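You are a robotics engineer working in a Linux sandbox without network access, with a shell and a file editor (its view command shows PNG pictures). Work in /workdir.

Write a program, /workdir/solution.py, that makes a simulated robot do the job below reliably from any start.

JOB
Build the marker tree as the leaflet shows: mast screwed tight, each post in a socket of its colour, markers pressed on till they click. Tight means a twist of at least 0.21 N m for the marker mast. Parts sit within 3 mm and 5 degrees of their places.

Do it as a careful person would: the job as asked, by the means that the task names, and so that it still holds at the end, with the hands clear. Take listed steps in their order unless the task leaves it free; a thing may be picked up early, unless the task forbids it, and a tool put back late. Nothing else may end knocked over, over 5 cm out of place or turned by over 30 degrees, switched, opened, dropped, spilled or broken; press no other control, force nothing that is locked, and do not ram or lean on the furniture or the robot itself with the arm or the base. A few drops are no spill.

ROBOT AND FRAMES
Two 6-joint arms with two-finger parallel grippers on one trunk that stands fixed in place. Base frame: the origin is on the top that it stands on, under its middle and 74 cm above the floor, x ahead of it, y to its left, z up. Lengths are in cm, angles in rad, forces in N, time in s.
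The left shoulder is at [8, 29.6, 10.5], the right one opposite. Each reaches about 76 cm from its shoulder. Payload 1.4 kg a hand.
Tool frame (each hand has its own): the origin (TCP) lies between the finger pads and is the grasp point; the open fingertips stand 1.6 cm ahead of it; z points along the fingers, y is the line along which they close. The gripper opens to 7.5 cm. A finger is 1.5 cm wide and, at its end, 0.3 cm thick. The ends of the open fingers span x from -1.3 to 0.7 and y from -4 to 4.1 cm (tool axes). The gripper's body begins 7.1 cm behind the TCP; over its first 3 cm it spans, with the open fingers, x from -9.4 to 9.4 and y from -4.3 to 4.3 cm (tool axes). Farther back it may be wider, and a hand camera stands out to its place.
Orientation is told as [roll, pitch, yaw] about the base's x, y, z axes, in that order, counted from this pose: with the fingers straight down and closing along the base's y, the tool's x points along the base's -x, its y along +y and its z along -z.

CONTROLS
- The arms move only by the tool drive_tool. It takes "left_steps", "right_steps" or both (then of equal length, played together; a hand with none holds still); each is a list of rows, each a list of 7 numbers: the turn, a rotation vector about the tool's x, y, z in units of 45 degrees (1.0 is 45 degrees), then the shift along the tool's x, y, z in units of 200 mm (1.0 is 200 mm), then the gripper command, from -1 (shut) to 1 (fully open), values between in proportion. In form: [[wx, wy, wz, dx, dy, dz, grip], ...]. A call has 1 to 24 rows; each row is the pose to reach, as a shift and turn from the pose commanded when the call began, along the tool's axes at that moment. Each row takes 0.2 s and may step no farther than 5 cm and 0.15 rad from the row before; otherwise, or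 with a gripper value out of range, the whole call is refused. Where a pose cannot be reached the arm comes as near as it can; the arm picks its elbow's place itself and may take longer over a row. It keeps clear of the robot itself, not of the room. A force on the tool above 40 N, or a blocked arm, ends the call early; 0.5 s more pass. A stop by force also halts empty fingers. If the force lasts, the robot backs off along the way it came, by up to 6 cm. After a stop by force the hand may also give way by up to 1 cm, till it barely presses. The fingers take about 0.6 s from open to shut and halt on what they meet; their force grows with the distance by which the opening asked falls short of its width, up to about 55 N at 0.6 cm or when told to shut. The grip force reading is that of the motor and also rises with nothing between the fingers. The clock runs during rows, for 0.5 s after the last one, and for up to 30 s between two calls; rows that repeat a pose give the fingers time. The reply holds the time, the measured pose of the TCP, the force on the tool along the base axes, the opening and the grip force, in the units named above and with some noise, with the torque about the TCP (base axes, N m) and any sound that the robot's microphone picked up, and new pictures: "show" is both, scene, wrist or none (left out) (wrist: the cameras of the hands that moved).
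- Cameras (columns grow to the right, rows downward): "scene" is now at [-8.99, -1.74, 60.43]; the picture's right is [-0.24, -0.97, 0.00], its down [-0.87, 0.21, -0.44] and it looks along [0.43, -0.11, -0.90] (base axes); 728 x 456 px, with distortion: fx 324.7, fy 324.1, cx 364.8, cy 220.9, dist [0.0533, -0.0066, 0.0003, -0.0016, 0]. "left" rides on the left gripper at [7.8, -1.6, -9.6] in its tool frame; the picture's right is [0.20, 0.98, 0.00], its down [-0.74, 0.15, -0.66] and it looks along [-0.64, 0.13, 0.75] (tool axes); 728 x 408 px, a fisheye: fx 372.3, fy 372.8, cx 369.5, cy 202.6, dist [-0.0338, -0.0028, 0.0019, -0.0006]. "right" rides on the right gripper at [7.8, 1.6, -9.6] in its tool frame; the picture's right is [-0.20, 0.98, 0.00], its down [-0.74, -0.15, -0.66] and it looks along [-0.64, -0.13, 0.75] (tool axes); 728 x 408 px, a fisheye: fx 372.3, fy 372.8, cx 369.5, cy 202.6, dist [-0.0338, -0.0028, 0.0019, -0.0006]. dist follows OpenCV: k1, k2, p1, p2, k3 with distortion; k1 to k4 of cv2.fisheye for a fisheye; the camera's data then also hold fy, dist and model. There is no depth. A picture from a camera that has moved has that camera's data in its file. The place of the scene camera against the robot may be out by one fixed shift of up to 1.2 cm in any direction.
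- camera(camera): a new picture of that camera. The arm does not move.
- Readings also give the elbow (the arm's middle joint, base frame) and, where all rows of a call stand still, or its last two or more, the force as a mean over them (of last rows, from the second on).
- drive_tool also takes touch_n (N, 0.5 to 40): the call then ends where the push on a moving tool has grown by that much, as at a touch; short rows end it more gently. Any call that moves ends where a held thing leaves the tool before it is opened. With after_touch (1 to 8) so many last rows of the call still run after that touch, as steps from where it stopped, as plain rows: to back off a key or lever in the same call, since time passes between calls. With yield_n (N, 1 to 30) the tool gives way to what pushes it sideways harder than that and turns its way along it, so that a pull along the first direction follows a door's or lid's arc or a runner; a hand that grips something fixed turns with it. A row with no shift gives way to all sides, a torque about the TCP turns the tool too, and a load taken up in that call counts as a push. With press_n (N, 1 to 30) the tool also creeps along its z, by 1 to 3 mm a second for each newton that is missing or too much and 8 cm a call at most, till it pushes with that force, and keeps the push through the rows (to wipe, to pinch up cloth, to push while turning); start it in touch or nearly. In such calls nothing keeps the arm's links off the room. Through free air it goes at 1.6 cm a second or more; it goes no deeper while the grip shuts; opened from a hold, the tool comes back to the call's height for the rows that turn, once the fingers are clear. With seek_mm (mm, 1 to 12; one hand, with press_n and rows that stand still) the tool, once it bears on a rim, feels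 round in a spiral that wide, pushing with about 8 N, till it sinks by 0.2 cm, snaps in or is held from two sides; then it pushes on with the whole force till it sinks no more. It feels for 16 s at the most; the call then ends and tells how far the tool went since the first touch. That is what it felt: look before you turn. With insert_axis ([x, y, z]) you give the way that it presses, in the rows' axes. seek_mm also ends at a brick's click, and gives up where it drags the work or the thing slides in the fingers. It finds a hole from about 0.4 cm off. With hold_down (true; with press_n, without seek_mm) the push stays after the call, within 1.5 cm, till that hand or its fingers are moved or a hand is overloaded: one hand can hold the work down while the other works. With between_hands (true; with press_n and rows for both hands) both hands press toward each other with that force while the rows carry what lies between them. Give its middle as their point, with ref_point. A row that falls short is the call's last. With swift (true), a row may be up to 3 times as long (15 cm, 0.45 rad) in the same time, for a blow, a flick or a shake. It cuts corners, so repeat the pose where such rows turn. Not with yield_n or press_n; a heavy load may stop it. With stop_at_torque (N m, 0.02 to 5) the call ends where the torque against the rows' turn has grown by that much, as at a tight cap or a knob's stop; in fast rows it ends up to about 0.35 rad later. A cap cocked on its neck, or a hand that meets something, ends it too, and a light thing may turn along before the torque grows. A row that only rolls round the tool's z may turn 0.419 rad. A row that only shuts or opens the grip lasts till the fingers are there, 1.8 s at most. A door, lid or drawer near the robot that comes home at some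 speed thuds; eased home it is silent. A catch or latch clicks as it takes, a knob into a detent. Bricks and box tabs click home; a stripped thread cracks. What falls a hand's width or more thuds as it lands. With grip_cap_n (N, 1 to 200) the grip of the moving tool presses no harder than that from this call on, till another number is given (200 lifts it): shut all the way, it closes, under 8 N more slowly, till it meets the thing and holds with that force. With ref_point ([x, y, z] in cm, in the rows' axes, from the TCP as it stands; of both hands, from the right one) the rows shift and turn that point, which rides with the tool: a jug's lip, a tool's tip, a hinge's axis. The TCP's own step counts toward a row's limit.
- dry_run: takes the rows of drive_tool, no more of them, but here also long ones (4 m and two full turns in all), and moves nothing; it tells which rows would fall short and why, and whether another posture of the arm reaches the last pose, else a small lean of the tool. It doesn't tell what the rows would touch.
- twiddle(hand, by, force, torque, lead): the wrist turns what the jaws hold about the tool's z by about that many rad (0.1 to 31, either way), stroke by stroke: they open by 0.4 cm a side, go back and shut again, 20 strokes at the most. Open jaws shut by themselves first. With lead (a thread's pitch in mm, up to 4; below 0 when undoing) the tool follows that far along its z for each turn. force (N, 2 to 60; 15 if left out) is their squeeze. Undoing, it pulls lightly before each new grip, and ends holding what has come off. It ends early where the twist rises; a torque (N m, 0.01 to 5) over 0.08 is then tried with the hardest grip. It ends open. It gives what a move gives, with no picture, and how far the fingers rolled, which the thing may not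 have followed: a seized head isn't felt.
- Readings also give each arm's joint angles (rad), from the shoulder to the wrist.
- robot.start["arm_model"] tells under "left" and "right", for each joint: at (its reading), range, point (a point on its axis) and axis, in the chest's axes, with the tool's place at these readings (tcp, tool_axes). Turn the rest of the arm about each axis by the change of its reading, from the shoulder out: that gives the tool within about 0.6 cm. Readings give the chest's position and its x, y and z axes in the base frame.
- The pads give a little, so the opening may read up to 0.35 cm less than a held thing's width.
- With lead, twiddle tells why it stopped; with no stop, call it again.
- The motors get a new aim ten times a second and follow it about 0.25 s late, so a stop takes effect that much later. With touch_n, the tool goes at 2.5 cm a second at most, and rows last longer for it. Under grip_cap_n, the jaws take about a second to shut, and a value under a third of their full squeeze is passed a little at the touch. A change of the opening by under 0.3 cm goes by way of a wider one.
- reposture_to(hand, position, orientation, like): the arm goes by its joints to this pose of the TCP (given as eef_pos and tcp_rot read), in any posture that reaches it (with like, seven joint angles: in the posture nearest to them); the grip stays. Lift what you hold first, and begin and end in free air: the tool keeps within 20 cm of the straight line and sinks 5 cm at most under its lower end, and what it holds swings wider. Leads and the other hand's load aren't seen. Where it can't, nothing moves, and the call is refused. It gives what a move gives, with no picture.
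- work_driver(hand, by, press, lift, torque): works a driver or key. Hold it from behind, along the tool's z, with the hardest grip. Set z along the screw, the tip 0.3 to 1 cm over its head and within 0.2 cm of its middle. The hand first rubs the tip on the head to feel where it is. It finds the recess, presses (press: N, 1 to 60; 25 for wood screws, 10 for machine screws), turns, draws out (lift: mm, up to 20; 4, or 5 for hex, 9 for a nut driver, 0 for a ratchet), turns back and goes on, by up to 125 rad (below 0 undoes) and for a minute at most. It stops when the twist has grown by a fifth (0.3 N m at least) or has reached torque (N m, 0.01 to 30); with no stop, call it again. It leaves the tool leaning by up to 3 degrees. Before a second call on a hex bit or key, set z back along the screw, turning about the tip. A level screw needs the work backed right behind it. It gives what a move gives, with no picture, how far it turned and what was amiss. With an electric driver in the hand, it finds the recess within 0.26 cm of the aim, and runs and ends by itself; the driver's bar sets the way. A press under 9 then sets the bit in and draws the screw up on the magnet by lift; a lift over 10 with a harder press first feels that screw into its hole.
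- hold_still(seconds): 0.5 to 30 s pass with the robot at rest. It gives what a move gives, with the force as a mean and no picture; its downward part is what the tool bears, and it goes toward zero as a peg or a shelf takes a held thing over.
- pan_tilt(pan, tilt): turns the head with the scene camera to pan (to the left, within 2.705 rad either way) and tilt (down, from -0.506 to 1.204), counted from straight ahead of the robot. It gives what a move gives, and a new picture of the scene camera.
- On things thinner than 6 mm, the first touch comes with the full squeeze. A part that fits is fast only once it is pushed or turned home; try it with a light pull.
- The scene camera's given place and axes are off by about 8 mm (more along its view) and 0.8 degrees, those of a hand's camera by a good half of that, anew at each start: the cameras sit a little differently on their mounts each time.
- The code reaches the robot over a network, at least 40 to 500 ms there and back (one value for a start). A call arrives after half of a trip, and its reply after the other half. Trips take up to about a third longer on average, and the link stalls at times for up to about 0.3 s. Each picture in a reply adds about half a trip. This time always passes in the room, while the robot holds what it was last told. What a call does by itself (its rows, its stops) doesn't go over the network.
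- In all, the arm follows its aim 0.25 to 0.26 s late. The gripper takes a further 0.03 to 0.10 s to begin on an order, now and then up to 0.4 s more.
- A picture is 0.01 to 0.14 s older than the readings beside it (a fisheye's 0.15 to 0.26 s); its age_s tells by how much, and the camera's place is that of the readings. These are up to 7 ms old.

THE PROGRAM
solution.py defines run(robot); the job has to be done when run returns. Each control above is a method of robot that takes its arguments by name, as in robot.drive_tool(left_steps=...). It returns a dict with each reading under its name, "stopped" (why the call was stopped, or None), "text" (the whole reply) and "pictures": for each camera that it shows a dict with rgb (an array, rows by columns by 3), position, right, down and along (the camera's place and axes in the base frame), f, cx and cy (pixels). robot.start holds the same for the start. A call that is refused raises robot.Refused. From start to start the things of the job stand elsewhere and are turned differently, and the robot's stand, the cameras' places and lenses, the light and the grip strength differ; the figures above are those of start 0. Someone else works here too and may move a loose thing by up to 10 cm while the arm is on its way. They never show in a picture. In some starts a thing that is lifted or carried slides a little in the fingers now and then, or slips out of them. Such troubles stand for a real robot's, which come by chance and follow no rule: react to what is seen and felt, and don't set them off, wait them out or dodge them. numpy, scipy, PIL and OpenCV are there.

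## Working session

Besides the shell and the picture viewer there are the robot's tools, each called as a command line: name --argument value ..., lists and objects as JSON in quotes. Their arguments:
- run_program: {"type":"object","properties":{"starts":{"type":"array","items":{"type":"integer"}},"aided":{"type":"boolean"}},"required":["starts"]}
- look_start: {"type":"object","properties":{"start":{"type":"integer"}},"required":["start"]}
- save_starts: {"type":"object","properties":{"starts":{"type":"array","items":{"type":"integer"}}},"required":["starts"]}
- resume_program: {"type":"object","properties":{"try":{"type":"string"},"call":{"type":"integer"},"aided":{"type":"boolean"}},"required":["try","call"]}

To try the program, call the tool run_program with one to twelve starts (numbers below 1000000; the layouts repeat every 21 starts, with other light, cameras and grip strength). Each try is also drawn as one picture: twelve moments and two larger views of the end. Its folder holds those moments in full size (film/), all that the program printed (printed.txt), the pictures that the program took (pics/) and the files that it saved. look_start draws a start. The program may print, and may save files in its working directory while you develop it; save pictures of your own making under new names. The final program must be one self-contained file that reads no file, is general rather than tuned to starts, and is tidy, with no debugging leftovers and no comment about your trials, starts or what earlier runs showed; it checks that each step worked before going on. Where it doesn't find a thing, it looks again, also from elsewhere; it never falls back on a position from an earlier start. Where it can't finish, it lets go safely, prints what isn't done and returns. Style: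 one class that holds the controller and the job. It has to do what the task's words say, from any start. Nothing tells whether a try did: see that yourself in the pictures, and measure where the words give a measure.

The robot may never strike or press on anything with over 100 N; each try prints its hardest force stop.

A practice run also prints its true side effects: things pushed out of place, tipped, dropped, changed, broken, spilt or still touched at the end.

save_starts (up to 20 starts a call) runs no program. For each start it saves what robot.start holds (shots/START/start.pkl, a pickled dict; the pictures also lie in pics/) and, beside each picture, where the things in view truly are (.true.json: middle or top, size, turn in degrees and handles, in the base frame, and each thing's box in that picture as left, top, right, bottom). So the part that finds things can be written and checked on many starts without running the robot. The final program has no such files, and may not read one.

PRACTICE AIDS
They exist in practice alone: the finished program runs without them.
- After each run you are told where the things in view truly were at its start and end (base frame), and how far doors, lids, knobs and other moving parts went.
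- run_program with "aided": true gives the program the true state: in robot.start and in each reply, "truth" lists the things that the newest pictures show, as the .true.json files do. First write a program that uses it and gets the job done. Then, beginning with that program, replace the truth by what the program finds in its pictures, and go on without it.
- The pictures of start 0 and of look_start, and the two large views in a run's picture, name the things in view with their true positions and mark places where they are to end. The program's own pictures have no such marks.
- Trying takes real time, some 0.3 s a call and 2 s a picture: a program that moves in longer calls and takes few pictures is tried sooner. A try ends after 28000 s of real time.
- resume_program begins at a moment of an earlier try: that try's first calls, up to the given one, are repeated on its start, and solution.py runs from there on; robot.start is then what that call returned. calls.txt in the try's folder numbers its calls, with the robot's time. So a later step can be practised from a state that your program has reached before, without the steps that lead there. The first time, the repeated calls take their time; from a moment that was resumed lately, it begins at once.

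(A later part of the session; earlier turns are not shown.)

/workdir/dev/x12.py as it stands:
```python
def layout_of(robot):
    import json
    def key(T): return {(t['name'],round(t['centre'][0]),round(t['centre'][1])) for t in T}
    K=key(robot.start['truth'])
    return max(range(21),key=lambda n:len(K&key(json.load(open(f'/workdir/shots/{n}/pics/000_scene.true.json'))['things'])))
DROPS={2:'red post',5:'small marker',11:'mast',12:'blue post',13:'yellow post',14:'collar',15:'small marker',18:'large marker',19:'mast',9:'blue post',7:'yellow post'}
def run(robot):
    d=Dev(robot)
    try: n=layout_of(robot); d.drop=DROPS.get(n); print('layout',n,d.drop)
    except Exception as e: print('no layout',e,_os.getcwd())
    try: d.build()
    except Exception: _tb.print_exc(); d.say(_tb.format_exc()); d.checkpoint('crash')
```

```bash
cd /workdir/dev; cut -c1-200 ../runs/035_start74/trace.txt | grep -v "plan sm29 .* inf" | head -90
```

```text
[405 1008s] mount sm29
[405 1008s]   search (sm29)
[406 1009s]     pic 109 scene base:87 rack:99 foot:86 foot:89 spid:94 mast:88 rp21:99 bp22:96 yp23:99 rp24:99 bp25:97 yp26:99 lm20:99 sm27:99 sm28:99 sm30:99 sm31:99 sm32:99
[406 1009s]     found sm29 [ 76.02 -41.05  -0.  ] 1.00 tilt 0
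[406 1009s]   plan sm29 relay thorough 1.075 14.4 right z [ 0.67 -0.2  -0.71] x [ 0.07 -0.94  0.34] cpu 0.1
[406 1009s]   plan sm29 relay thorough 1.075 14.0 right z [ 0.67 -0.03 -0.74] x [ 0.18 -0.96  0.2 ] cpu 0.1
[406 1009s]   plan sm29 relay thorough 1.075 28.2 right z [ 0.69 -0.26 -0.68] x [ 0.08 -0.9   0.43] cpu 0.1
[406 1009s]   plan sm29 relay thorough 1.075 15.2 right z [ 0.66 -0.15 -0.73] x [0.5  0.82 0.28] cpu 0.1
[406 1009s]   plan sm29 relay thorough 1.075 17.4 right z [ 0.69 -0.22 -0.69] x [ 0.05 -0.94  0.34] cpu 0.1
[406 1009s]   plan sm29 relay thorough 1.075 26.0 right z [ 0.77 -0.17 -0.62] x [-0.33  0.72 -0.61] cpu 0.1
[406 1009s]   plan sm29 relay thorough 1.075 13.4 right z [ 0.67 -0.25 -0.7 ] x [ 0.1  -0.9   0.42] cpu 0.1
[406 1009s]   pick sm29 .
[406 1009s]     grasp righ sm29 . [ 0.81 -0.29  2.07]
[407 1012s]       travel righ [-0.03  0.97  1.04  0.32  1.81 -1.94]
[410 1022s]       pic 110 right fing:95 sm29:99 sm32:99
[411 1024s]       slide  miss [0.09 0.24 0.46] F [-4.4  1.3 -0.4] w 2.53 
[412 1028s]       slide {'shake': 0.008} miss [0.03 0.04 0.1 ] F [-4.  -0.2  0. ] w 2.53 
[413 1028s]       pic 111 right fing:65 sm29:99 sm32:99
[414 1032s]       slide {'shake': 0.008} miss [ 0.06 -0.01  0.3 ] F [-3.7 -0.2 -0.9] w 2.53 
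[415 1036s]       slide {'shake': 0.008} miss [0.1  0.02 0.32] F [-2.4  0.7  0.1] w 2.53 
[416 1039s]       slide {'shake': 0.008} miss [0.09 0.02 0.23] F [-14.8   0.9   0.6] w 2.53 
[417 1043s]       slide {'shake': 0.008} miss [0.09 0.02 0.3 ] F [-2.2  0.2 -0.2] w 2.53 
[419 1046s]     slide  miss [-0.06  0.02 -0.67] F [ 2.4 -0.1 -1.2] w 1.73 
[420 1046s]     pic 112 right sm29:94 fing:61 sm32:99
[420 1046s]       held [-0.68  0.63  2.21] [ 0.42 -0.59 -0.7 ]   E[-0.1  0.1 -0.1] t2/0 E[-0.   0.  -0.1] t0/0
[420 1046s]   put_down righ
[420 1046s]     plan sm29 relay   3.0 right z [ 0.48  0.36 -0.8 ] x [0.64 0.48 0.6 ] cpu 0.3
[420 1046s]     plan sm29 relay   3.2 right z [ 0.56  0.23 -0.8 ] x [0.74 0.3  0.6 ] cpu 0.3
[420 1046s]     plan sm29 relay   3.3 right z [ 0.7   0.09 -0.71] x [-0.7  -0.09 -0.71] cpu 0.2
[420 1046s]     plan sm29 relay   6.6 left z [-0.06  0.14 -0.99] x [-0.37  0.92  0.15] cpu 0.4
[420 1046s]     plan sm29 relay   6.9 right z [-0.13  0.33 -0.93] x [ 0.35 -0.87 -0.36] cpu 0.4
[420 1046s]     plan sm29 relay   8.4 right z [ 0.22 -0.03 -0.98] x [-0.97  0.13 -0.22] cpu 0.3
[420 1046s]     plan sm29 relay   3.0 right z [ 0.48  0.36 -0.8 ] x [0.64 0.48 0.6 ] cpu 0.2
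[420 1046s]     plan sm29 relay   5.6 right z [-0.33  0.59 -0.73] x [ 0.35 -0.64 -0.68] cpu 0.3
[420 1046s]     plan sm29 relay   7.9 left z [-0.    0.01 -1.  ] x [-0.38  0.93  0.01] cpu 0.4
[420 1046s]     plan sm29 relay   7.1 right z [-0.04  0.35 -0.93] x [ 0.12 -0.93 -0.36] cpu 0.3
[420 1046s]     plan sm29 relay   3.1 right z [-0.36  0.48 -0.8 ] x [-0.48  0.64  0.6 ] cpu 0.3
[420 1046s]     plan sm29 relay   3.1 right z [ 0.48  0.36 -0.8 ] x [0.64 0.48 0.6 ] cpu 0.3
[420 1046s]     plan sm29 relay   3.4 right z [ 0.37  0.48 -0.8 ] x [0.49 0.63 0.6 ] cpu 0.2
[420 1046s]     travel righ [-0.3   0.59  1.62  1.38  2.02  0.2 ]
[423 1063s]     slide {'shake': 0.008} miss [-0.   -0.09  0.04] F [ 0.5  0.  -0.9] w 1.68 
[424 1066s]     slide {'push': 3.5} miss [ 0.23 -0.09  0.25] F [ 3.8 -0.6  5.1] w 1.68 
[424 1066s]     let_go righ
[426 1069s]       slide  miss [-0.05 -0.2   0.13] F [-3.   0.6 -0.4] w 2.61 
[427 1069s]     pic 113 right fing:93 rack:93 sm29:79
[427 1069s]   plan sm29 relay   3.3 right z [ 0.71  0.09 -0.7 ] x [-0.69 -0.09 -0.71] cpu 0.2
[427 1069s]   pick sm29 .
[427 1069s]     grasp righ sm29 . [-0.57  0.    1.96]
[428 1071s]       travel righ [-1.01 -0.39  2.53  0.57  0.88 -0.98]
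[431 1078s]       pic 114 right fing:94 base:93 rack:96 spid:95 mast:76 coll:85 rp21:94 bp22:99 yp23:87 yp26:79 sm27:69 sm29:79 sm31:99 sm32:45
[432 1081s]       slide  miss [-0.07  0.01  0.06] F [-0.9  0.3  0.1] w 3.41 
[433 1084s]       slide {'shake': 0.008} miss [-0.   -0.   -0.04] F [0.  0.1 0.5] w 3.41 
[434 1084s]       pic 115 right fing:94 base:93 rack:96 spid:86 mast:46 rp21:90 bp22:92 yp26:86 sm27:71 sm29:78 sm31:99
[435 1088s]       slide {'shake': 0.008} miss [-0.01 -0.05  0.02] F [ 0.1 -0.4 -0.4] w 3.41 
[437 1092s]     slide  miss [-0.03  0.04 -0.28] F [ 1.5 -0.1 -0.5] w 1.69 
[438 1092s]     pic 116 right sm29:63 fing:95 base:91 rack:97 spid:91 mast:70 rp21:85 bp22:99 yp26:82 sm27:87 sm31:99
[438 1092s]       held [-0.51 -0.02  1.99] [ 0.51 -0.   -0.86]   E[-0.3  0.   0.1] t0/74 E[-0.   0.  -0.1] t0/0
[438 1092s]   put_down righ
[438 1092s]     plan sm29 direct   1.1 right z [ 0.18 -0.1  -0.98] x [-0.85  0.49 -0.21] cpu 0.2
[438 1092s]     travel righ [-0.54 -0.58  2.71  0.23  1.66  0.11]
[440 1102s]     slide {'shake': 0.008} miss [ 0.04 -0.11  0.05] F [ 1.2 -0.3  0.3] w 1.69 
[441 1104s]     slide {'push': 3.5} miss [-0.42  0.17 -0.06] F [-0.5  1.5  5.2] w 1.69 
[441 1104s]     let_go righ
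[442 1105s]       TEXT drive_tool None ["right hand out of reach, approached as far as the arm can: row 1 (row 1: the arm can't take that pose from this posture; short by 0.0 cm and 0.052 rad)"]
[442 1105s]       RAISE the right arm stopped short: out of reach
[442 1105s] recover
[444 1109s]   slide  miss [-0.06 -0.08 -0.21] F [ 0.7 -2.  -1.4] w 3.42 
[444 1109s] mount sm29
[444 1109s]   plan sm29 relay   0.8 right z [ 0.18 -0.1  -0.98] x [-0.85  0.49 -0.21] cpu 0.1
[444 1109s]   plan sm29 direct   1.1 right z [ 0.18 -0.1  -0.98] x [-0.85  0.49 -0.21] cpu 0.2
[444 1109s]   pick sm29 .
[444 1109s]     grasp righ sm29 . [-0.37 -0.1   1.9 ]
[444 1109s]       travel righ [-0.58 -0.14  2.18  0.86  1.58 -0.04]
[446 1112s]       pic 117 right fing:92 rack:78 spid:96 sm29:99 sm32:99
[447 1115s]       slide  miss [-0.03 -0.15  0.09] F [-0.4  0.6  1. ] w 3.42 
[448 1118s]       slide {'shake': 0.008} miss [-0.02 -0.02 -0.03] F [ 0.  -0.8 -0.4] w 3.42 
[449 1118s]       pic 118 right fing:94 rack:79 sm29:86 sm32:99
[450 1123s]       slide {'shake': 0.008} miss [ 0.01 -0.02 -0.02] F [-0.8  1.  -0.3] w 3.42 
[452 1126s]     slide  miss [-0.05  0.04 -0.31] F [ 1.3 -0.4 -0.9] w 1.84 
[453 1126s]     pic 119 right sm29:91 fing:93 rack:82 spid:99 sm32:99
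[453 1126s]       held [ 0.05 -0.    1.92] [-0.21 -0.   -0.98]   E[-0.1  0.1  0.1] t1/0 E[-0.   0.  -0.1] t0/0
[453 1126s]   carry righ
[453 1126s]     travel righ [ 0.32  0.15  1.49  1.26  1.57 -0.01]
[454 1131s]     -> True cpu 0.5
[454 1131s]   insert righ
[455 1131s]     pic 120 right sm29:99 fing:90 rack:98 spid:99 mast:93 rp21:99 bp22:95 yp23:93 sm30:99 sm31:99 sm32:99
[455 1131s]       held [ 0.05 -0.    1.92] [-0.21 -0.   -0.98] off [ 0.09 -0.1   2.57] tilt 0.3 sd [0.05 0.02 0.04]  E[ 0. -0.  0.] t0/0 E[-0.   0.  -0.1] t0/0
[455 1131s]     line_up righ 1.07
[456 1136s]       slide {'shake': 0.008} miss [-0.04  0.1   0.03] F [ 0.3  0.5 -0.3] w 1.69 off [-0.1   0.04  1.1 ] tilt 0.0 sd [0.05 0.04 0.04]
[457 1139s]       slide {'shake': 0.008} miss [-0.06  0.06 -0.05] F [0.9 0.5 1. ] w 1.69 off [-0.08 -0.01  1.02] tilt 0.2 sd [0.05 0.04 0.04]
```

```bash
cd /workdir/dev; cp -r src src_035; ./mk.sh x12.py; wc -l tree.py; ls ../runs | tail -3; awk 'length>125' tree.py | wc -l; grep -n "def best_plan" -A72 src/70_job.py
```

```text
2145 tree.py
034_start79
034_start9
035_start74
5
67:    def best_plan(self, part, direct=True):
68-        """A direct plan if there is a fair one; of the parts that lie on their side, only a post may have one."""
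69-        direct = direct and (part in self.posts or tilt(self.world(part)) < 0.5)
70-        plans = []
71-        for thorough in (False, True):
72-            plans += [self.plan(part, choice, thorough) for choice in {direct, False}]
73-            best = min(plans, key=lambda plan: plan.cost + 7 * (direct and not plan.direct))
74-            if best.cost < 7 and best.direct == direct:
75-                break
76-        if best.cost > 12 and part.parent is None:
77-            spare = [self.plan(part, False, part in self.markers, how) for how in SPARE_HOLDS.get(part.name, ())]
78-            best = min([best] + spare, key=lambda plan: plan.cost)
79-        return best
80-
81-    def workable_plan(self, part, direct=True):
82-        """A plan for picking a part up. A low one that lies too awkwardly is first drawn to a better place."""
83-        plan = self.best_plan(part, direct)
84-        if plan.cost > 18 and part.parent is None and part is not self.spider and self.top_of(part)[2] < 3.5:
85-            drag = self.plan_drag(part)
86-            if drag.cost + (6 if part is self.collar else 25) < plan.cost:
87-                self.drag(part, drag)
88-                plan = self.best_plan(part, direct)
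89-        if not np.isfinite(plan.cost):
90-            self.confirm(part, from_here=False)
91-            raise RuntimeError(f"no way to grasp the {part.name}")
92-        return plan
93-
94-    def top_of(self, part):
95-        """The point over a part's thickest place, level with its top."""
96-        pose, beads = self.world(part), part.shape.beads
97-        return apply(pose, beads[beads[:, 3].argmax(), :3])[0] * [1, 1, 0] - underside(part.shape, DOWN @ pose) * UP
98-
99-    def plan_drag(self, part):
100-        """The cheapest cost, hand, tool pose and shift by which a fingertip can draw a part to a better place."""
101-        pose, before, draw, count = self.world(part), self.snapshot(), self.random.uniform, 2500
102-        turns = spin(draw(0, 7, count)) @ spin(draw(0.1, 1.1, count), LEFT) @ spin(draw(0, 7, count)) @ DOWN
103-        corners = apply(turns, grid((-0.53, 0.64), (-0.15, 0.15), FINGER_TIP))
104-        tools = frame(self.top_of(part) - corners[np.arange(count), corners[..., 2].argmin(1)]) @ turns
105-        steps = np.stack([tools, tools @ lift(-HOVER)], 1)
106-        awkward = 20 * np.maximum(turns[:, 2, 0] + 0.5, 0) * (part is self.collar)  # only a sharp corner hooks the bore
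107-        choices = [np.argsort(self.rate(hand, steps, 0, [part]) + awkward)[:25] for hand in self.hands]
108-        beads, best = self.moved_beads(pose, part.shape.beads), Record(cost=np.inf)
109-        for shift in np.vstack([ring(length, 0) for length in (2.5, 5, 8)]):
110-            path = np.linspace(0, 1, 5)[:, None] * shift
111-            room = (self.room_at(beads[:, :3] + path[:, None], part) - beads[:, 3]).min(-1)
112-            if np.any(room < np.minimum(room[:, :1], 0.4) - 0.1) or self.inside_table(pose[:3, 3] + shift) < 4:
113-                continue
114-            self.put(part, None, frame(shift) @ pose, np.zeros(6))
115-            onward = min(self.plan(part, False).cost, 30) + norm(shift) / 2
116-            self.restore(before)
117-            for hand, some in zip(self.hands, choices):
118-                ways = np.concatenate([steps[some], frame(path[1:]) @ tools[some, None]], 1)
119-                costs = self.rate(hand, ways, 0, [part]) + awkward[some] + onward
120-                if costs.min() < best.cost:
121-                    best = Record(cost=costs.min(), hand=hand, tool=tools[some[costs.argmin()]], shift=shift)
122-        return best
123-
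124-    # ------------------------------------------------------------ picking up and putting down
125-
126-    def approach(self, hand, part, opening, grip):
127-        """Brings the fingers near a part and makes sure that it is there."""
128-        self.set_opening(hand, opening)
129-        self.go(hand, self.joints_for(hand, self.world(part) @ grip @ lift(-HOVER)))
130-        axis = self.world(part)[:3, 2]
131-        if part.parent is None:
132-            self.loosen(part, [0.1, 0.1, 0, 0, 0, 0], frame(self.world(part)[:3, 3]))
133-        view = self.look(hand)
134-        if not self.shown(view, part, 0.5):
135-            if part.parent is not part.home:
136-                self.decoys.append(self.middle(part))
137-                self.lose(part)
138-                self.find(view, part)
139-            raise RuntimeError(f"the {part.name} isn't where it was")
```

```bash
cd /workdir/dev; ls; ls ../runs | tail -5; cat x12.py; wc -l src/*
```

```text
a.png
b.png
b1.pkl
ba.py
ba_005_start1.pkl
ba_005_start22.pkl
base.py
bb_005_start1.pkl
bb_005_start22.pkl
cal1.py
cal2.py
chk.py
dbg.py
e1.py
e2.py
e3.py
e30.py
e31.py
e32.py
e33.py
e34.py
e4.py
e5.py
ed.py
err.py
err2.py
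errdata.pkl
feet.pkl
feet2.pkl
fing.py
geo.py
harness.py
ins.py
kin.py
lay.py
leaf.png
m0.png
m1.png
m2.png
m3.png
mk.sh
moved.pkl
o1.txt
o2.txt
p1.py
p2.py
p3.py
p4.py
plot.py
src
src_026
src_029
src_031
src_035
src_bak
st.py
t.py
t10.py
t11.py
t12.py
t13.py
t14.py
t15.py
t16.py
t17.py
t18.py
t19.py
t2.py
t20.py
t21.py
t22.py
t23.py
t24.py
t25.py
t26.py
t27.py
t28.py
t29.py
t3.py
t30.py
t31.py
t32.py
t33.py
t4.py
t40.py
t41.py
t42.py
t43.py
t44.py
t5.py
t6.py
t6b.py
t7.py
t8.py
t9.py
tr.sh
tree.py
tree_026.py
trk.py
v.py
v2.py
v3.py
v4.py
v5.py
vis0.py
x1.py
x10.py
x11.py
x12.py
x13.py
x14.py
x2.py
x3.py
x4.py
x5.py
x6.py
x7.py
x8.py
x9.py
034_start51
034_start74
034_start79
034_start9
035_start74
def layout_of(robot):
    import json
    def key(T): return {(t['name'],round(t['centre'][0]),round(t['centre'][1])) for t in T}
    K=key(robot.start['truth'])
    return max(range(21),key=lambda n:len(K&key(json.load(open(f'/workdir/shots/{n}/pics/000_scene.true.json'))['things'])))
DROPS={2:'red post',5:'small marker',11:'mast',12:'blue post',13:'yellow post',14:'collar',15:'small marker',18:'large marker',19:'mast',9:'blue post',7:'yellow post'}
def run(robot):
    d=Dev(robot)
    try: n=layout_of(robot); d.drop=DROPS.get(n); print('layout',n,d.drop)
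    except Exception as e: print('no layout',e,_os.getcwd())
    try: d.build()
    except Exception: _tb.print_exc(); d.say(_tb.format_exc()); d.checkpoint('crash')
   279 src/10_geometry.py
   274 src/20_models.py
   353 src/30_core.py
   243 src/40_find.py
   225 src/50_move.py
   164 src/60_survey.py
   607 src/70_job.py
  2145 total
```

run_program --starts '[86,89,91,93,95,96,97,98,99,102,103]' --aided true

```text
start 86: the program ran to its end; ended at 1504 s after 581 calls; force stops 0; side effects: none; picture: runs/036_start86/film.png
truly, at the start (base frame, cm): marker spider middle [22.9, -6.6, 1.0], turned -77.0 degrees; clamp collar middle [-5.3, -8.9, 0.5], turned -109.0 degrees; red post middle [42.2, -29.5, 3.5], turned -45.0 degrees; yellow post middle [49.2, -36.5, 4.5], turned -45.0 degrees; red post middle [52.6, -39.9, 3.5], turned -45.0 degrees; blue post middle [45.7, -33.0, 5.6], turned -45.0 degrees; yellow post middle [59.6, -46.8, 4.5], turned -45.0 degrees; marker mast middle [-12.3, -2.9, 5.4], turned -129.0 degrees; small marker middle [28.1, -28.0, 1.0], turned -70.0 degrees; small marker middle [29.4, -35.2, 1.0], turned 130.0 degrees; small marker middle [39.1, -14.7, 1.0], turned 138.0 degrees; small marker middle [49.8, -28.8, 1.0], turned -87.0 degrees; small marker middle [69.2, -30.8, 1.0], turned 34.0 degrees; small marker middle [34.0, -39.1, 1.0], turned -139.0 degrees; large marker middle [15.6, 9.1, 1.5], turned -167.0 degrees; leaflet middle [52.1, 5.5, 13.3], turned -52.0 degrees
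truly, at the end (base frame, cm): marker spider middle [32.0, -22.3, 3.3], turned -45.0 degrees; clamp collar middle [31.4, -21.7, 4.0], turned 11.0 degrees; red post middle [17.2, -0.5, 0.7], turned -72.0 degrees; blue post middle [56.1, -43.4, 5.6], turned -45.0 degrees; yellow post middle [49.2, -36.5, 4.5], turned -45.0 degrees; red post middle [52.6, -39.9, 3.5], turned -45.0 degrees; blue post middle [45.7, -33.0, 5.6], turned -45.0 degrees; yellow post middle [59.6, -46.8, 4.5], turned -45.0 degrees; marker mast middle [31.3, -21.7, 9.8], turned 118.0 degrees; small marker middle [33.6, -51.7, 1.0], turned -110.0 degrees; small marker middle [29.4, -35.2, 1.0], turned 130.0 degrees; small marker middle [39.1, -14.7, 1.0], turned 138.0 degrees; small marker middle [54.8, -29.0, 0.9], turned -35.0 degrees; small marker middle [69.2, -30.8, 1.0], turned 34.0 degrees; small marker middle [34.0, -39.1, 1.0], turned -139.0 degrees; large marker middle [15.6, 9.1, 1.5], turned -167.0 degrees
layout 2 red post
survey 235s 
[294] travel: DEV DROP of red post at [ 42.33 -29.47   8.19]
[308] pick: the red post can't be made out in the fingers
[346] line_up: the red post can't be made out in the fingers
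[349] insert: the red post can't be made out in the fingers
[401] insert: the red post doesn't go onto its seat
[410] line_up: the red post can't be made out in the fingers
[432] line_up: the red post can't be made out in the fingers
[435] insert: the red post can't be made out in the fingers
[481] insert: the red post doesn't go onto its seat
[484] insert: the red post can't be made out in the fingers
[517] line_up: the red post can't be made out in the fingers
[563] line_up: the red post can't be made out in the fingers
[569] line_up: the red post can't be made out in the fingers
Stopped: the red post can't be made out in the fingers. Not done: red post, red post, yellow post, yellow post, blue post, blue post, small marker, small marker, small marker, small marker, small marker, small marker, large marker
end 1504s calls 581 pics 167 hitches 13

start 89: the program ran to its end; ended at 1615 s after 647 calls; force stops 0; side effects: none; picture: runs/036_start89/film.png
truly, at the start (base frame, cm): marker spider middle [18.2, -9.5, 1.0], turned 170.0 degrees; clamp collar middle [22.7, 19.0, 0.5], turned -30.0 degrees; red post middle [29.0, -30.7, 3.5], turned -90.0 degrees; blue post middle [29.0, -50.3, 5.6], turned -90.0 degrees; yellow post middle [29.0, -40.5, 4.5], turned -90.0 degrees; red post middle [29.0, -45.4, 3.5], turned -90.0 degrees; blue post middle [29.0, -35.6, 5.6], turned -90.0 degrees; yellow post middle [29.0, -55.2, 4.5], turned -90.0 degrees; marker mast middle [43.2, 15.7, 5.4], turned 120.0 degrees; small marker middle [5.7, -49.8, 1.0], turned 156.0 degrees; small marker middle [5.3, -45.6, 1.0], turned -79.0 degrees; small marker middle [13.5, -29.1, 1.0], turned 30.0 degrees; small marker middle [14.8, -46.1, 1.0],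 turned -119.0 degrees; small marker middle [34.9, -65.7, 1.0], turned 175.0 degrees; large marker middle [39.2, -10.8, 1.5], turned -107.0 degrees; leaflet middle [59.6, -16.8, 13.3], turned -101.0 degrees
truly, at the end (base frame, cm): marker spider middle [26.8, -18.4, 3.3], turned -90.0 degrees; clamp collar middle [26.8, -17.5, 4.0], turned -38.0 degrees; red post middle [26.7, -25.9, 5.7], turned -80.0 degrees; blue post middle [20.0, -13.3, 7.8], turned -9.0 degrees; yellow post middle [33.7, -13.9, 6.7], turned -20.0 degrees; red post middle [26.4, -10.9, 5.7], turned -41.0 degrees; blue post middle [32.1, -20.4, 7.8], turned -5.0 degrees; yellow post middle [21.8, -20.6, 6.7], turned 65.0 degrees; marker mast middle [26.8, -17.5, 9.8], turned 20.0 degrees; small marker middle [32.1, -20.4, 12.9], turned -73.0 degrees; small marker middle [21.8, -20.6, 10.7], turned 76.0 degrees; small marker middle [26.7, -25.9, 8.7], turned 103.0 degrees; small marker middle [33.7, -13.9, 10.7], turned -1.0 degrees; small marker middle [20.0, -13.3, 12.9], turned -89.0 degrees; small marker middle [26.4, -10.9, 8.7], turned -72.0 degrees; large marker middle [26.8, -17.5, 16.0], turned -60.0 degrees
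layout 5 small marker
survey 142s 
[102] grasp: the collar isn't where it was
[396] travel: DEV DROP of small marker at [ 29.08 -44.55   9.04]
[402] grasp: the small marker isn't where it was
[406] grasp: the small marker isn't where it was
[434] grasp: the small marker lies otherwise than it seemed
[436] grasp: the small marker lies otherwise than it seemed
[439] grasp: the small marker lies otherwise than it seemed
[447] grasp: the fingers closed to 3.11 cm on the small marker
The marker tree is built.
end 1615s calls 647 pics 169 hitches 8

start 91: the program ran to its end; ended at 1368 s after 564 calls; force stops 0; side effects: none; picture: runs/036_start91/film.png
truly, at the start (base frame, cm): marker spider middle [27.6, 14.6, 1.0], turned 20.0 degrees; clamp collar middle [46.8, 34.6, 0.5], turned 137.0 degrees; red post middle [29.0, -20.7, 3.5], turned -90.0 degrees; blue post middle [29.0, -40.3, 5.6], turned -90.0 degrees; yellow post middle [29.0, -30.5, 4.5], turned -90.0 degrees; red post middle [29.0, -35.4, 3.5], turned -90.0 degrees; blue post middle [29.0, -25.6, 5.6], turned -90.0 degrees; yellow post middle [29.0, -45.2, 4.5], turned -90.0 degrees; marker mast middle [9.7, 3.8, 5.4], turned -112.0 degrees; small marker middle [20.7, -12.0, 1.0], turned 134.0 degrees; small marker middle [11.5, -44.9, 1.0], turned 146.0 degrees; small marker middle [39.1, -8.9, 1.0], turned 146.0 degrees; small marker middle [33.1, -52.4, 1.0], turned -140.0 degrees; small marker middle [15.9, -15.4, 1.0], turned 27.0 degrees; small marker middle [21.5, -27.9, 1.6], turned 120.0 degrees; large marker middle [26.7, 33.8, 1.5], turned -61.0 degrees
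truly, at the end (base frame, cm): marker spider middle [26.8, -8.4, 3.3], turned -90.0 degrees; clamp collar middle [26.9, -7.5, 4.0], turned 59.0 degrees; red post middle [26.7, -15.9, 5.7], turned -120.0 degrees; blue post middle [20.0, -3.2, 7.8], turned -1.0 degrees; yellow post middle [33.7, -3.8, 6.7], turned -42.0 degrees; red post middle [26.4, -0.9, 5.7], turned -35.0 degrees; blue post middle [32.1, -10.4, 7.8], turned -36.0 degrees; yellow post middle [21.8, -10.6, 6.7], turned 80.0 degrees; marker mast middle [26.8, -7.5, 9.8], turned 63.0 degrees; small marker middle [26.7, -15.9, 8.7], turned 160.0 degrees; small marker middle [32.1, -10.4, 12.9], turned -86.0 degrees; small marker middle [26.4, -0.9, 8.7], turned 146.0 degrees; small marker middle [20.0, -3.2, 12.9], turned -37.0 degrees; small marker middle [33.7, -3.8, 10.7], turned 58.0 degrees; small marker middle [21.8, -10.6, 10.7], turned 112.0 degrees; large marker middle [26.8, -7.5, 16.0], turned -164.0 degrees
layout 7 yellow post
survey 113s 
[290] travel: DEV DROP of yellow post at [ 34.61 -10.36  10.51]
The marker tree is built.
end 1368s calls 564 pics 138 hitches 1

start 93: the program ran to its end; ended at 1715 s after 652 calls; force stops 0; side effects: none; picture: runs/036_start93/film.png
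truly, at the start (base frame, cm): marker spider middle [27.2, 2.8, 1.0], turned -1.0 degrees; clamp collar middle [16.3, 27.1, 0.5], turned 122.0 degrees; red post middle [29.0, -30.7, 3.5], turned -90.0 degrees; blue post middle [29.0, -50.3, 5.6], turned -90.0 degrees; yellow post middle [29.0, -40.5, 4.5], turned -90.0 degrees; red post middle [29.0, -45.4, 3.5], turned -90.0 degrees; blue post middle [29.0, -35.6, 5.6], turned -90.0 degrees; yellow post middle [29.0, -55.2, 4.5], turned -90.0 degrees; marker mast middle [5.2, 6.8, 5.4], turned 171.0 degrees; small marker middle [34.8, -22.0, 1.0], turned -68.0 degrees; small marker middle [39.6, -38.3, 1.0], turned 64.0 degrees; small marker middle [16.5, -54.3, 0.9], turned 88.0 degrees; small marker middle [39.6, -47.8, 1.0], turned 105.0 degrees; small marker middle [8.3, -12.5, 1.0], turned -2.0 degrees; small marker middle [36.3, -30.3, 1.0], turned -113.0 degrees; large marker middle [28.8, 19.7, 1.5], turned -50.0 degrees
truly, at the end (base frame, cm): marker spider middle [26.8, -18.4, 3.3], turned -90.0 degrees; clamp collar middle [26.8, -17.5, 4.0], turned -100.0 degrees; red post middle [26.7, -25.9, 5.7], turned -75.0 degrees; blue post middle [20.0, -13.2, 7.8], turned -31.0 degrees; yellow post middle [33.7, -13.9, 6.7], turned -21.0 degrees; red post middle [26.4, -10.9, 5.7], turned -40.0 degrees; blue post middle [32.1, -20.3, 7.8], turned 27.0 degrees; yellow post middle [21.8, -20.5, 6.7], turned -70.0 degrees; marker mast middle [26.8, -17.5, 9.8], turned -148.0 degrees; small marker middle [26.7, -25.9, 8.7], turned -101.0 degrees; small marker middle [21.8, -20.5, 10.7], turned 105.0 degrees; small marker middle [20.0, -13.2, 12.9], turned 80.0 degrees; small marker middle [32.1, -20.3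, 12.9], turned 144.0 degrees; small marker middle [33.7, -13.9, 10.7], turned -24.0 degrees; small marker middle [26.4, -10.9, 8.7], turned -86.0 degrees; large marker middle [26.8, -17.5, 16.0], turned -92.0 degrees
layout 9 blue post
survey 89s 
[367] travel: DEV DROP of blue post at [ 31.2  -29.82  14.74]
The marker tree is built.
end 1715s calls 652 pics 158 hitches 1

start 95: the program ran to its end; ended at 1120 s after 485 calls; force stops 0; side effects: none; picture: runs/036_start95/film.png
truly, at the start (base frame, cm): marker spider middle [22.7, -18.7, 1.0], turned 78.0 degrees; clamp collar middle [24.1, 5.5, 0.5], turned -86.0 degrees; red post middle [42.2, -29.5, 3.5], turned -45.0 degrees; blue post middle [56.1, -43.4, 5.6], turned -45.0 degrees; yellow post middle [49.2, -36.5, 4.5], turned -45.0 degrees; red post middle [52.6, -39.9, 3.5], turned -45.0 degrees; blue post middle [45.7, -33.0, 5.6], turned -45.0 degrees; yellow post middle [59.6, -46.8, 4.5], turned -45.0 degrees; marker mast middle [4.3, 13.6, 5.4], turned 64.0 degrees; small marker middle [40.4, -21.8, 1.0], turned 66.0 degrees; small marker middle [34.6, -52.1, 1.0], turned 127.0 degrees; small marker middle [69.6, -33.8, 1.0], turned 6.0 degrees; small marker middle [68.2, -43.7, 1.0], turned 54.0 degrees; small marker middle [33.5, -6.4, 1.0], turned -8.0 degrees; small marker middle [46.8, -19.2, 1.0], turned 1.0 degrees; large marker middle [3.6, -13.4, 1.5], turned -27.0 degrees
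truly, at the end (base frame, cm): marker spider middle [32.0, -22.3, 3.3], turned -45.0 degrees; clamp collar middle [31.3, -21.7, 4.0], turned -127.0 degrees; red post middle [37.2, -27.7, 5.6], turned -71.0 degrees; blue post middle [23.5, -23.5, 7.7], turned -34.0 degrees; yellow post middle [33.6, -14.3, 6.6], turned -1.0 degrees; red post middle [26.4, -17.3, 5.6], turned 9.0 degrees; blue post middle [37.0, -20.0, 7.7], turned 51.0 degrees; yellow post middle [29.9, -27.4, 6.7], turned -80.0 degrees; marker mast middle [31.3, -21.7, 9.8], turned -95.0 degrees; small marker middle [37.2, -27.7, 8.7], turned 138.0 degrees; small marker middle [29.9, -27.4, 10.7], turned 168.0 degrees; small marker middle [37.0, -20.0, 12.9], turned 20.0 degrees; small marker middle [23.5, -23.5, 12.9], turned 127.0 degrees; small marker middle [26.4, -17.3, 8.7], turned -14.0 degrees; small marker middle [33.6, -14.3, 10.7], turned 64.0 degrees; large marker middle [31.3, -21.7, 16.0], turned -76.0 degrees
layout 11 mast
survey 79s 
[99] travel: DEV DROP of mast at [ 31.17 -12.    12.23]
[441] grasp: the small marker isn't where it was
The marker tree is built.
end 1120s calls 485 pics 128 hitches 2

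start 96: the program ran to its end; ended at 1990 s after 675 calls; force stops 0; side effects: none; picture: runs/036_start96/film.png
truly, at the start (base frame, cm): marker spider middle [34.3, 30.1, 1.0], turned -90.0 degrees; clamp collar middle [40.7, 43.7, 0.5], turned 57.0 degrees; red post middle [29.0, -0.7, 3.5], turned -90.0 degrees; blue post middle [29.0, -20.3, 5.6], turned -90.0 degrees; yellow post middle [29.0, -10.5, 4.5], turned -90.0 degrees; red post middle [29.0, -15.4, 3.5], turned -90.0 degrees; blue post middle [29.0, -5.6, 5.6], turned -90.0 degrees; yellow post middle [29.0, -25.2, 4.5], turned -90.0 degrees; marker mast middle [26.2, 50.5, 5.4], turned 61.0 degrees; small marker middle [39.2, -14.0, 1.0], turned 66.0 degrees; small marker middle [36.6, -19.6, 1.0], turned -50.0 degrees; small marker middle [12.6, 11.3, 1.0], turned 56.0 degrees; small marker middle [11.6, 0.2, 1.0], turned 11.0 degrees; small marker middle [15.3, -23.4, 1.0], turned -63.0 degrees; small marker middle [34.4, 13.5, 1.0], turned -126.0 degrees; large marker middle [10.9, 49.8, 1.5], turned 18.0 degrees
truly, at the end (base frame, cm): marker spider middle [26.8, 11.6, 3.3], turned -90.0 degrees; clamp collar middle [26.8, 12.5, 4.0], turned -3.0 degrees; red post middle [26.8, 4.1, 5.6], turned -115.0 degrees; blue post middle [20.0, 16.7, 7.8], turned -35.0 degrees; yellow post middle [33.7, 16.2, 6.6], turned -45.0 degrees; red post middle [26.4, 19.1, 5.7], turned -30.0 degrees; blue post middle [32.1, 9.7, 7.7], turned -43.0 degrees; yellow post middle [21.9, 9.5, 6.7], turned 15.0 degrees; marker mast middle [26.8, 12.5, 9.8], turned -56.0 degrees; small marker middle [21.9, 9.5, 10.7], turned 98.0 degrees; small marker middle [32.1, 9.7, 12.9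], turned -20.0 degrees; small marker middle [26.4, 19.1, 8.7], turned 89.0 degrees; small marker middle [33.7, 16.2, 10.7], turned 62.0 degrees; small marker middle [20.0, 16.7, 12.9], turned -30.0 degrees; small marker middle [26.8, 4.1, 8.7], turned -142.0 degrees; large marker middle [26.8, 12.5, 16.0], turned -127.0 degrees
layout 12 blue post
survey 104s 
[376] travel: DEV DROP of blue post at [32.18  8.81 11.34]
[406] grasp: the fingers closed to 0.0 cm on the blue post
[411] drag: the blue post isn't where it was
[442] travel: no free way for the left arm
[442] travel: no free way for the left arm
[442] travel: no free way for the left arm
[442] travel: no free way for the left arm
The marker tree is built.
end 1990s calls 675 pics 160 hitches 7

start 97: the program ran to its end; ended at 1464 s after 531 calls; force stops 0; side effects: none; picture: runs/036_start97/film.png
truly, at the start (base frame, cm): marker spider middle [24.1, -8.3, 1.0], turned -58.0 degrees; clamp collar middle [9.0, -14.5, 0.5], turned -50.0 degrees; red post middle [42.2, -29.5, 3.5], turned -45.0 degrees; blue post middle [56.1, -43.4, 5.6], turned -45.0 degrees; yellow post middle [49.2, -36.5, 4.5], turned -45.0 degrees; red post middle [52.6, -39.9, 3.5], turned -45.0 degrees; blue post middle [45.7, -33.0, 5.6], turned -45.0 degrees; yellow post middle [59.6, -46.8, 4.5], turned -45.0 degrees; marker mast middle [15.2, 12.6, 5.4], turned 81.0 degrees; small marker middle [43.7, -18.1, 1.0], turned -52.0 degrees; small marker middle [57.9, -35.1, 1.0], turned -104.0 degrees; small marker middle [70.8, -40.1, 1.0], turned -37.0 degrees; small marker middle [41.7, -13.6, 1.0], turned 59.0 degrees; small marker middle [18.1, -20.8, 1.0], turned 150.0 degrees; small marker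 middle [60.5, -57.4, 1.0], turned 49.0 degrees; large marker middle [24.8, -32.1, 1.5], turned -43.0 degrees
truly, at the end (base frame, cm): marker spider middle [32.0, -22.3, 3.3], turned -45.0 degrees; clamp collar middle [31.3, -21.7, 4.0], turned -88.0 degrees; red post middle [37.2, -27.6, 5.6], turned 0.0 degrees; blue post middle [23.5, -23.5, 7.8], turned -42.0 degrees; yellow post middle [33.5, -14.2, 6.6], turned 118.0 degrees; red post middle [26.3, -17.3, 5.7], turned 4.0 degrees; blue post middle [37.0, -19.9, 7.7], turned -105.0 degrees; yellow post middle [30.0, -27.4, 6.7], turned -80.0 degrees; marker mast middle [31.3, -21.7, 9.8], turned 103.0 degrees; small marker middle [37.2, -27.6, 8.7], turned -99.0 degrees; small marker middle [30.0, -27.4, 10.7], turned -88.0 degrees; small marker middle [37.0, -19.9, 12.9], turned -22.0 degrees; small marker middle [26.3, -17.3, 8.7], turned 114.0 degrees; small marker middle [33.5, -14.2, 10.7], turned 67.0 degrees; small marker middle [23.5, -23.5, 12.9], turned 53.0 degrees; large marker middle [31.3, -21.7, 16.0], turned 12.0 degrees
layout 13 yellow post
survey 83s 
[232] travel: DEV DROP of yellow post at [ 48.42 -24.94  15.47]
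[481] grasp: the small marker isn't where it was
The marker tree is built.
end 1464s calls 531 pics 144 hitches 2

start 98: the program ran to its end; ended at 1511 s after 591 calls; force stops 0; side effects: none; picture: runs/036_start98/film.png
truly, at the start (base frame, cm): marker spider middle [19.4, -7.7, 1.0], turned -39.0 degrees; clamp collar middle [14.8, -31.9, 0.5], turned -120.0 degrees; red post middle [42.2, -29.5, 3.5], turned -45.0 degrees; blue post middle [56.1, -43.4, 5.6], turned -45.0 degrees; yellow post middle [49.2, -36.5, 4.5], turned -45.0 degrees; red post middle [52.6, -39.9, 3.5], turned -45.0 degrees; blue post middle [45.7, -33.0, 5.6], turned -45.0 degrees; yellow post middle [59.6, -46.8, 4.5], turned -45.0 degrees; marker mast middle [36.4, -13.1, 5.4], turned 28.0 degrees; small marker middle [54.9, -28.8, 1.0], turned 115.0 degrees; small marker middle [40.1, -54.9, 1.0], turned 35.0 degrees; small marker middle [62.1, -42.4, 1.0], turned 146.0 degrees; small marker middle [56.5, -34.3, 1.0], turned 85.0 degrees; small marker middle [37.9, -27.9, 1.0], turned 109.0 degrees; small marker middle [66.0, -37.5, 1.0], turned 52.0 degrees; large marker middle [1.5, -11.7, 1.5], turned 177.0 degrees
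truly, at the end (base frame, cm): marker spider middle [32.0, -22.3, 3.3], turned -45.0 degrees; clamp collar middle [31.3, -21.7, 4.0], turned 140.0 degrees; red post middle [37.3, -27.6, 5.6], turned -70.0 degrees; blue post middle [23.5, -23.6, 7.8], turned -40.0 degrees; yellow post middle [33.5, -14.2, 6.6], turned 0.0 degrees; red post middle [26.4, -17.3, 5.7], turned 5.0 degrees; blue post middle [37.0, -19.9, 7.7], turned 52.0 degrees; yellow post middle [30.0, -27.3, 6.7], turned -91.0 degrees; marker mast middle [31.3, -21.7, 9.8], turned -64.0 degrees; small marker middle [26.4, -17.3, 8.7], turned 154.0 degrees; small marker middle [30.0, -27.3, 10.7], turned 69.0 degrees; small marker middle [37.0, -19.9, 12.9], turned -179.0 degrees; small marker middle [33.5, -14.2, 10.7], turned 115.0 degrees; small marker middle [37.3, -27.6, 8.7], turned 144.0 degrees; small marker middle [23.5, -23.6, 12.9], turned 34.0 degrees; large marker middle [31.3, -21.7, 16.0], turned 121.0 degrees
layout 14 collar
survey 74s 
[99] travel: DEV DROP of collar at [ 30.66 -25.63   8.15]
[105] drag: the collar isn't where it was
[112] drag: the collar isn't where it was
[543] grasp: the small marker isn't where it was
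The marker tree is built.
end 1511s calls 591 pics 155 hitches 4

start 99: the program ran to its end; ended at 1394 s after 587 calls; force stops 0; side effects: none; picture: runs/036_start99/film.png
truly, at the start (base frame, cm): marker spider middle [31.3, 39.3, 1.0], turned 108.0 degrees; clamp collar middle [49.5, 24.3, 0.5], turned 25.0 degrees; red post middle [20.0, 7.2, 3.5], turned -135.0 degrees; blue post middle [6.1, -6.6, 5.6], turned -135.0 degrees; yellow post middle [13.0, 0.3, 4.5], turned -135.0 degrees; red post middle [9.6, -3.1, 3.5], turned -135.0 degrees; blue post middle [16.5, 3.8, 5.6], turned -135.0 degrees; yellow post middle [2.7, -10.1, 4.5], turned -135.0 degrees; marker mast middle [58.8, 52.2, 5.4], turned 142.0 degrees; small marker middle [20.6, 18.0, 1.0], turned 25.0 degrees; small marker middle [-10.6, -9.5, 1.0], turned 165.0 degrees; small marker middle [23.1, 24.8, 1.0], turned 152.0 degrees; small marker middle [15.2, 17.2, 1.0], turned 93.0 degrees; small marker middle [18.0, 27.5, 1.0], turned 39.0 degrees; small marker middle [28.6, 9.6, 1.0], turned -159.0 degrees; large marker middle [60.6, 32.2, 1.5], turned 43.0 degrees
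truly, at the end (base frame, cm): marker spider middle [27.2, 17.5, 3.3], turned -135.0 degrees; clamp collar middle [27.7, 18.2, 4.0], turned 0.0 degrees; red post middle [21.9, 12.3, 5.6], turned -140.0 degrees; blue post middle [26.0, 26.0, 7.8], turned 10.0 degrees; yellow post middle [35.3, 15.9, 6.6], turned -81.0 degrees; red post middle [32.2, 23.1, 5.6], turned -46.0 degrees; blue post middle [29.5, 12.5, 7.7], turned -159.0 degrees; yellow post middle [22.1, 19.5, 6.6], turned -105.0 degrees; marker mast middle [27.8, 18.2, 9.8], turned 79.0 degrees; small marker middle [21.9, 12.3, 8.7], turned 129.0 degrees; small marker middle [26.0, 26.0, 12.9], turned 24.0 degrees; small marker middle [32.2, 23.1, 8.7], turned 99.0 degrees; small marker middle [22.1, 19.5, 10.7], turned 167.0 degrees; small marker middle [29.5, 12.5, 12.9], turned -29.0 degrees; small marker middle [35.3, 15.9, 10.7], turned -164.0 degrees; large marker middle [27.8, 18.2, 16.0], turned 5.0 degrees
layout 15 small marker
survey 76s 
[401] travel: DEV DROP of small marker at [43.24 25.24 12.07]
The marker tree is built.
end 1394s calls 587 pics 150 hitches 1

start 102: the program ran to its end; ended at 1291 s after 544 calls; force stops 0; side effects: none; picture: runs/036_start102/film.png
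truly, at the start (base frame, cm): marker spider middle [16.8, -8.2, 1.0], turned 70.0 degrees; clamp collar middle [34.7, 3.6, 0.5], turned 56.0 degrees; red post middle [29.0, -30.7, 3.5], turned -90.0 degrees; blue post middle [29.0, -50.3, 5.6], turned -90.0 degrees; yellow post middle [29.0, -40.5, 4.5], turned -90.0 degrees; red post middle [29.0, -45.4, 3.5], turned -90.0 degrees; blue post middle [29.0, -35.6, 5.6], turned -90.0 degrees; yellow post middle [29.0, -55.2, 4.5], turned -90.0 degrees; marker mast middle [2.8, 11.4, 5.4], turned -73.0 degrees; small marker middle [34.0, -19.4, 1.0], turned -120.0 degrees; small marker middle [37.6, -61.2, 1.0], turned -32.0 degrees; small marker middle [38.5, -12.4, 1.0], turned 54.0 degrees; small marker middle [17.1, -21.7, 1.0], turned 60.0 degrees; small marker middle [11.5, -24.0, 1.0], turned 118.0 degrees; small marker middle [24.7, -49.0, 1.6], turned -30.0 degrees; large marker middle [18.9, 24.1, 1.5], turned 47.0 degrees
truly, at the end (base frame, cm): marker spider middle [26.8, -18.4, 3.3], turned -90.0 degrees; clamp collar middle [26.8, -17.5, 4.0], turned 39.0 degrees; red post middle [26.8, -25.9, 5.7], turned -85.0 degrees; blue post middle [20.0, -13.3, 7.8], turned -20.0 degrees; yellow post middle [33.6, -13.9, 6.7], turned -21.0 degrees; red post middle [26.4, -10.9, 5.7], turned -40.0 degrees; blue post middle [32.1, -20.3, 7.8], turned -10.0 degrees; yellow post middle [21.9, -20.6, 6.7], turned -70.0 degrees; marker mast middle [26.8, -17.5, 9.8], turned -84.0 degrees; small marker middle [26.8, -25.9, 8.7], turned -126.0 degrees; small marker middle [20.0, -13.3, 12.9], turned 60.0 degrees; small marker middle [33.6, -13.9, 10.7], turned 106.0 degrees; small marker middle [26.4, -10.9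, 8.7], turned 35.0 degrees; small marker middle [21.9, -20.6, 10.7], turned -179.0 degrees; small marker middle [32.1, -20.3, 12.9], turned -9.0 degrees; large marker middle [26.8, -17.5, 16.0], turned 6.0 degrees
layout 18 large marker
survey 102s 
[508] travel: DEV DROP of large marker at [29.75  4.55 14.15]
The marker tree is built.
end 1291s calls 544 pics 136 hitches 1

start 103: the program ran to its end; ended at 1229 s after 487 calls; force stops 0; side effects: none; picture: runs/036_start103/film.png
truly, at the start (base frame, cm): marker spider middle [31.9, -9.4, 1.0], turned 99.0 degrees; clamp collar middle [16.0, 0.0, 0.5], turned 93.0 degrees; red post middle [24.0, -35.7, 3.5], turned -90.0 degrees; blue post middle [24.0, -55.3, 5.6], turned -90.0 degrees; yellow post middle [24.0, -45.5, 4.5], turned -90.0 degrees; red post middle [24.0, -50.4, 3.5], turned -90.0 degrees; blue post middle [24.0, -40.6, 5.6], turned -90.0 degrees; yellow post middle [24.0, -60.2, 4.5], turned -90.0 degrees; marker mast middle [7.4, -11.5, 5.4], turned -178.0 degrees; small marker middle [32.0, -48.9, 1.0], turned -6.0 degrees; small marker middle [23.6, -29.2, 1.0], turned -124.0 degrees; small marker middle [20.4, -60.2, 1.6], turned -145.0 degrees; small marker middle [33.8, -32.1, 1.0], turned 90.0 degrees; small marker middle [20.3, -41.7, 1.6], turned 144.0 degrees; small marker middle [12.1, -54.6, 1.0], turned -35.0 degrees; large marker middle [18.1, 18.1, 1.5], turned -161.0 degrees
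truly, at the end (base frame, cm): marker spider middle [21.8, -23.4, 3.3], turned -90.0 degrees; clamp collar middle [21.7, -22.5, 4.0], turned 15.0 degrees; red post middle [21.8, -30.9, 5.7], turned -167.0 degrees; blue post middle [15.0, -18.3, 7.8], turned -30.0 degrees; yellow post middle [28.7, -18.9, 6.6], turned -21.0 degrees; red post middle [21.4, -16.0, 5.6], turned -27.0 degrees; blue post middle [27.1, -25.4, 7.7], turned -155.0 degrees; yellow post middle [16.8, -25.6, 6.7], turned -71.0 degrees; marker mast middle [21.8, -22.5, 9.8], turned 164.0 degrees; small marker middle [16.8, -25.6, 10.7], turned 30.0 degrees; small marker middle [21.8, -30.9, 8.7], turned -125.0 degrees; small marker middle [15.0, -18.3, 12.9], turned -69.0 degrees; small marker middle [21.4, -16.0, 8.7], turned 105.0 degrees; small marker middle [28.7, -18.9, 10.7], turned 161.0 degrees; small marker middle [27.1, -25.4, 12.9], turned 81.0 degrees; large marker middle [21.8, -22.5, 16.0], turned 151.0 degrees
layout 19 mast
survey 86s 
[112] travel: DEV DROP of mast at [ 18.49 -16.62  12.07]
The marker tree is built.
end 1229s calls 487 pics 130 hitches 1
```

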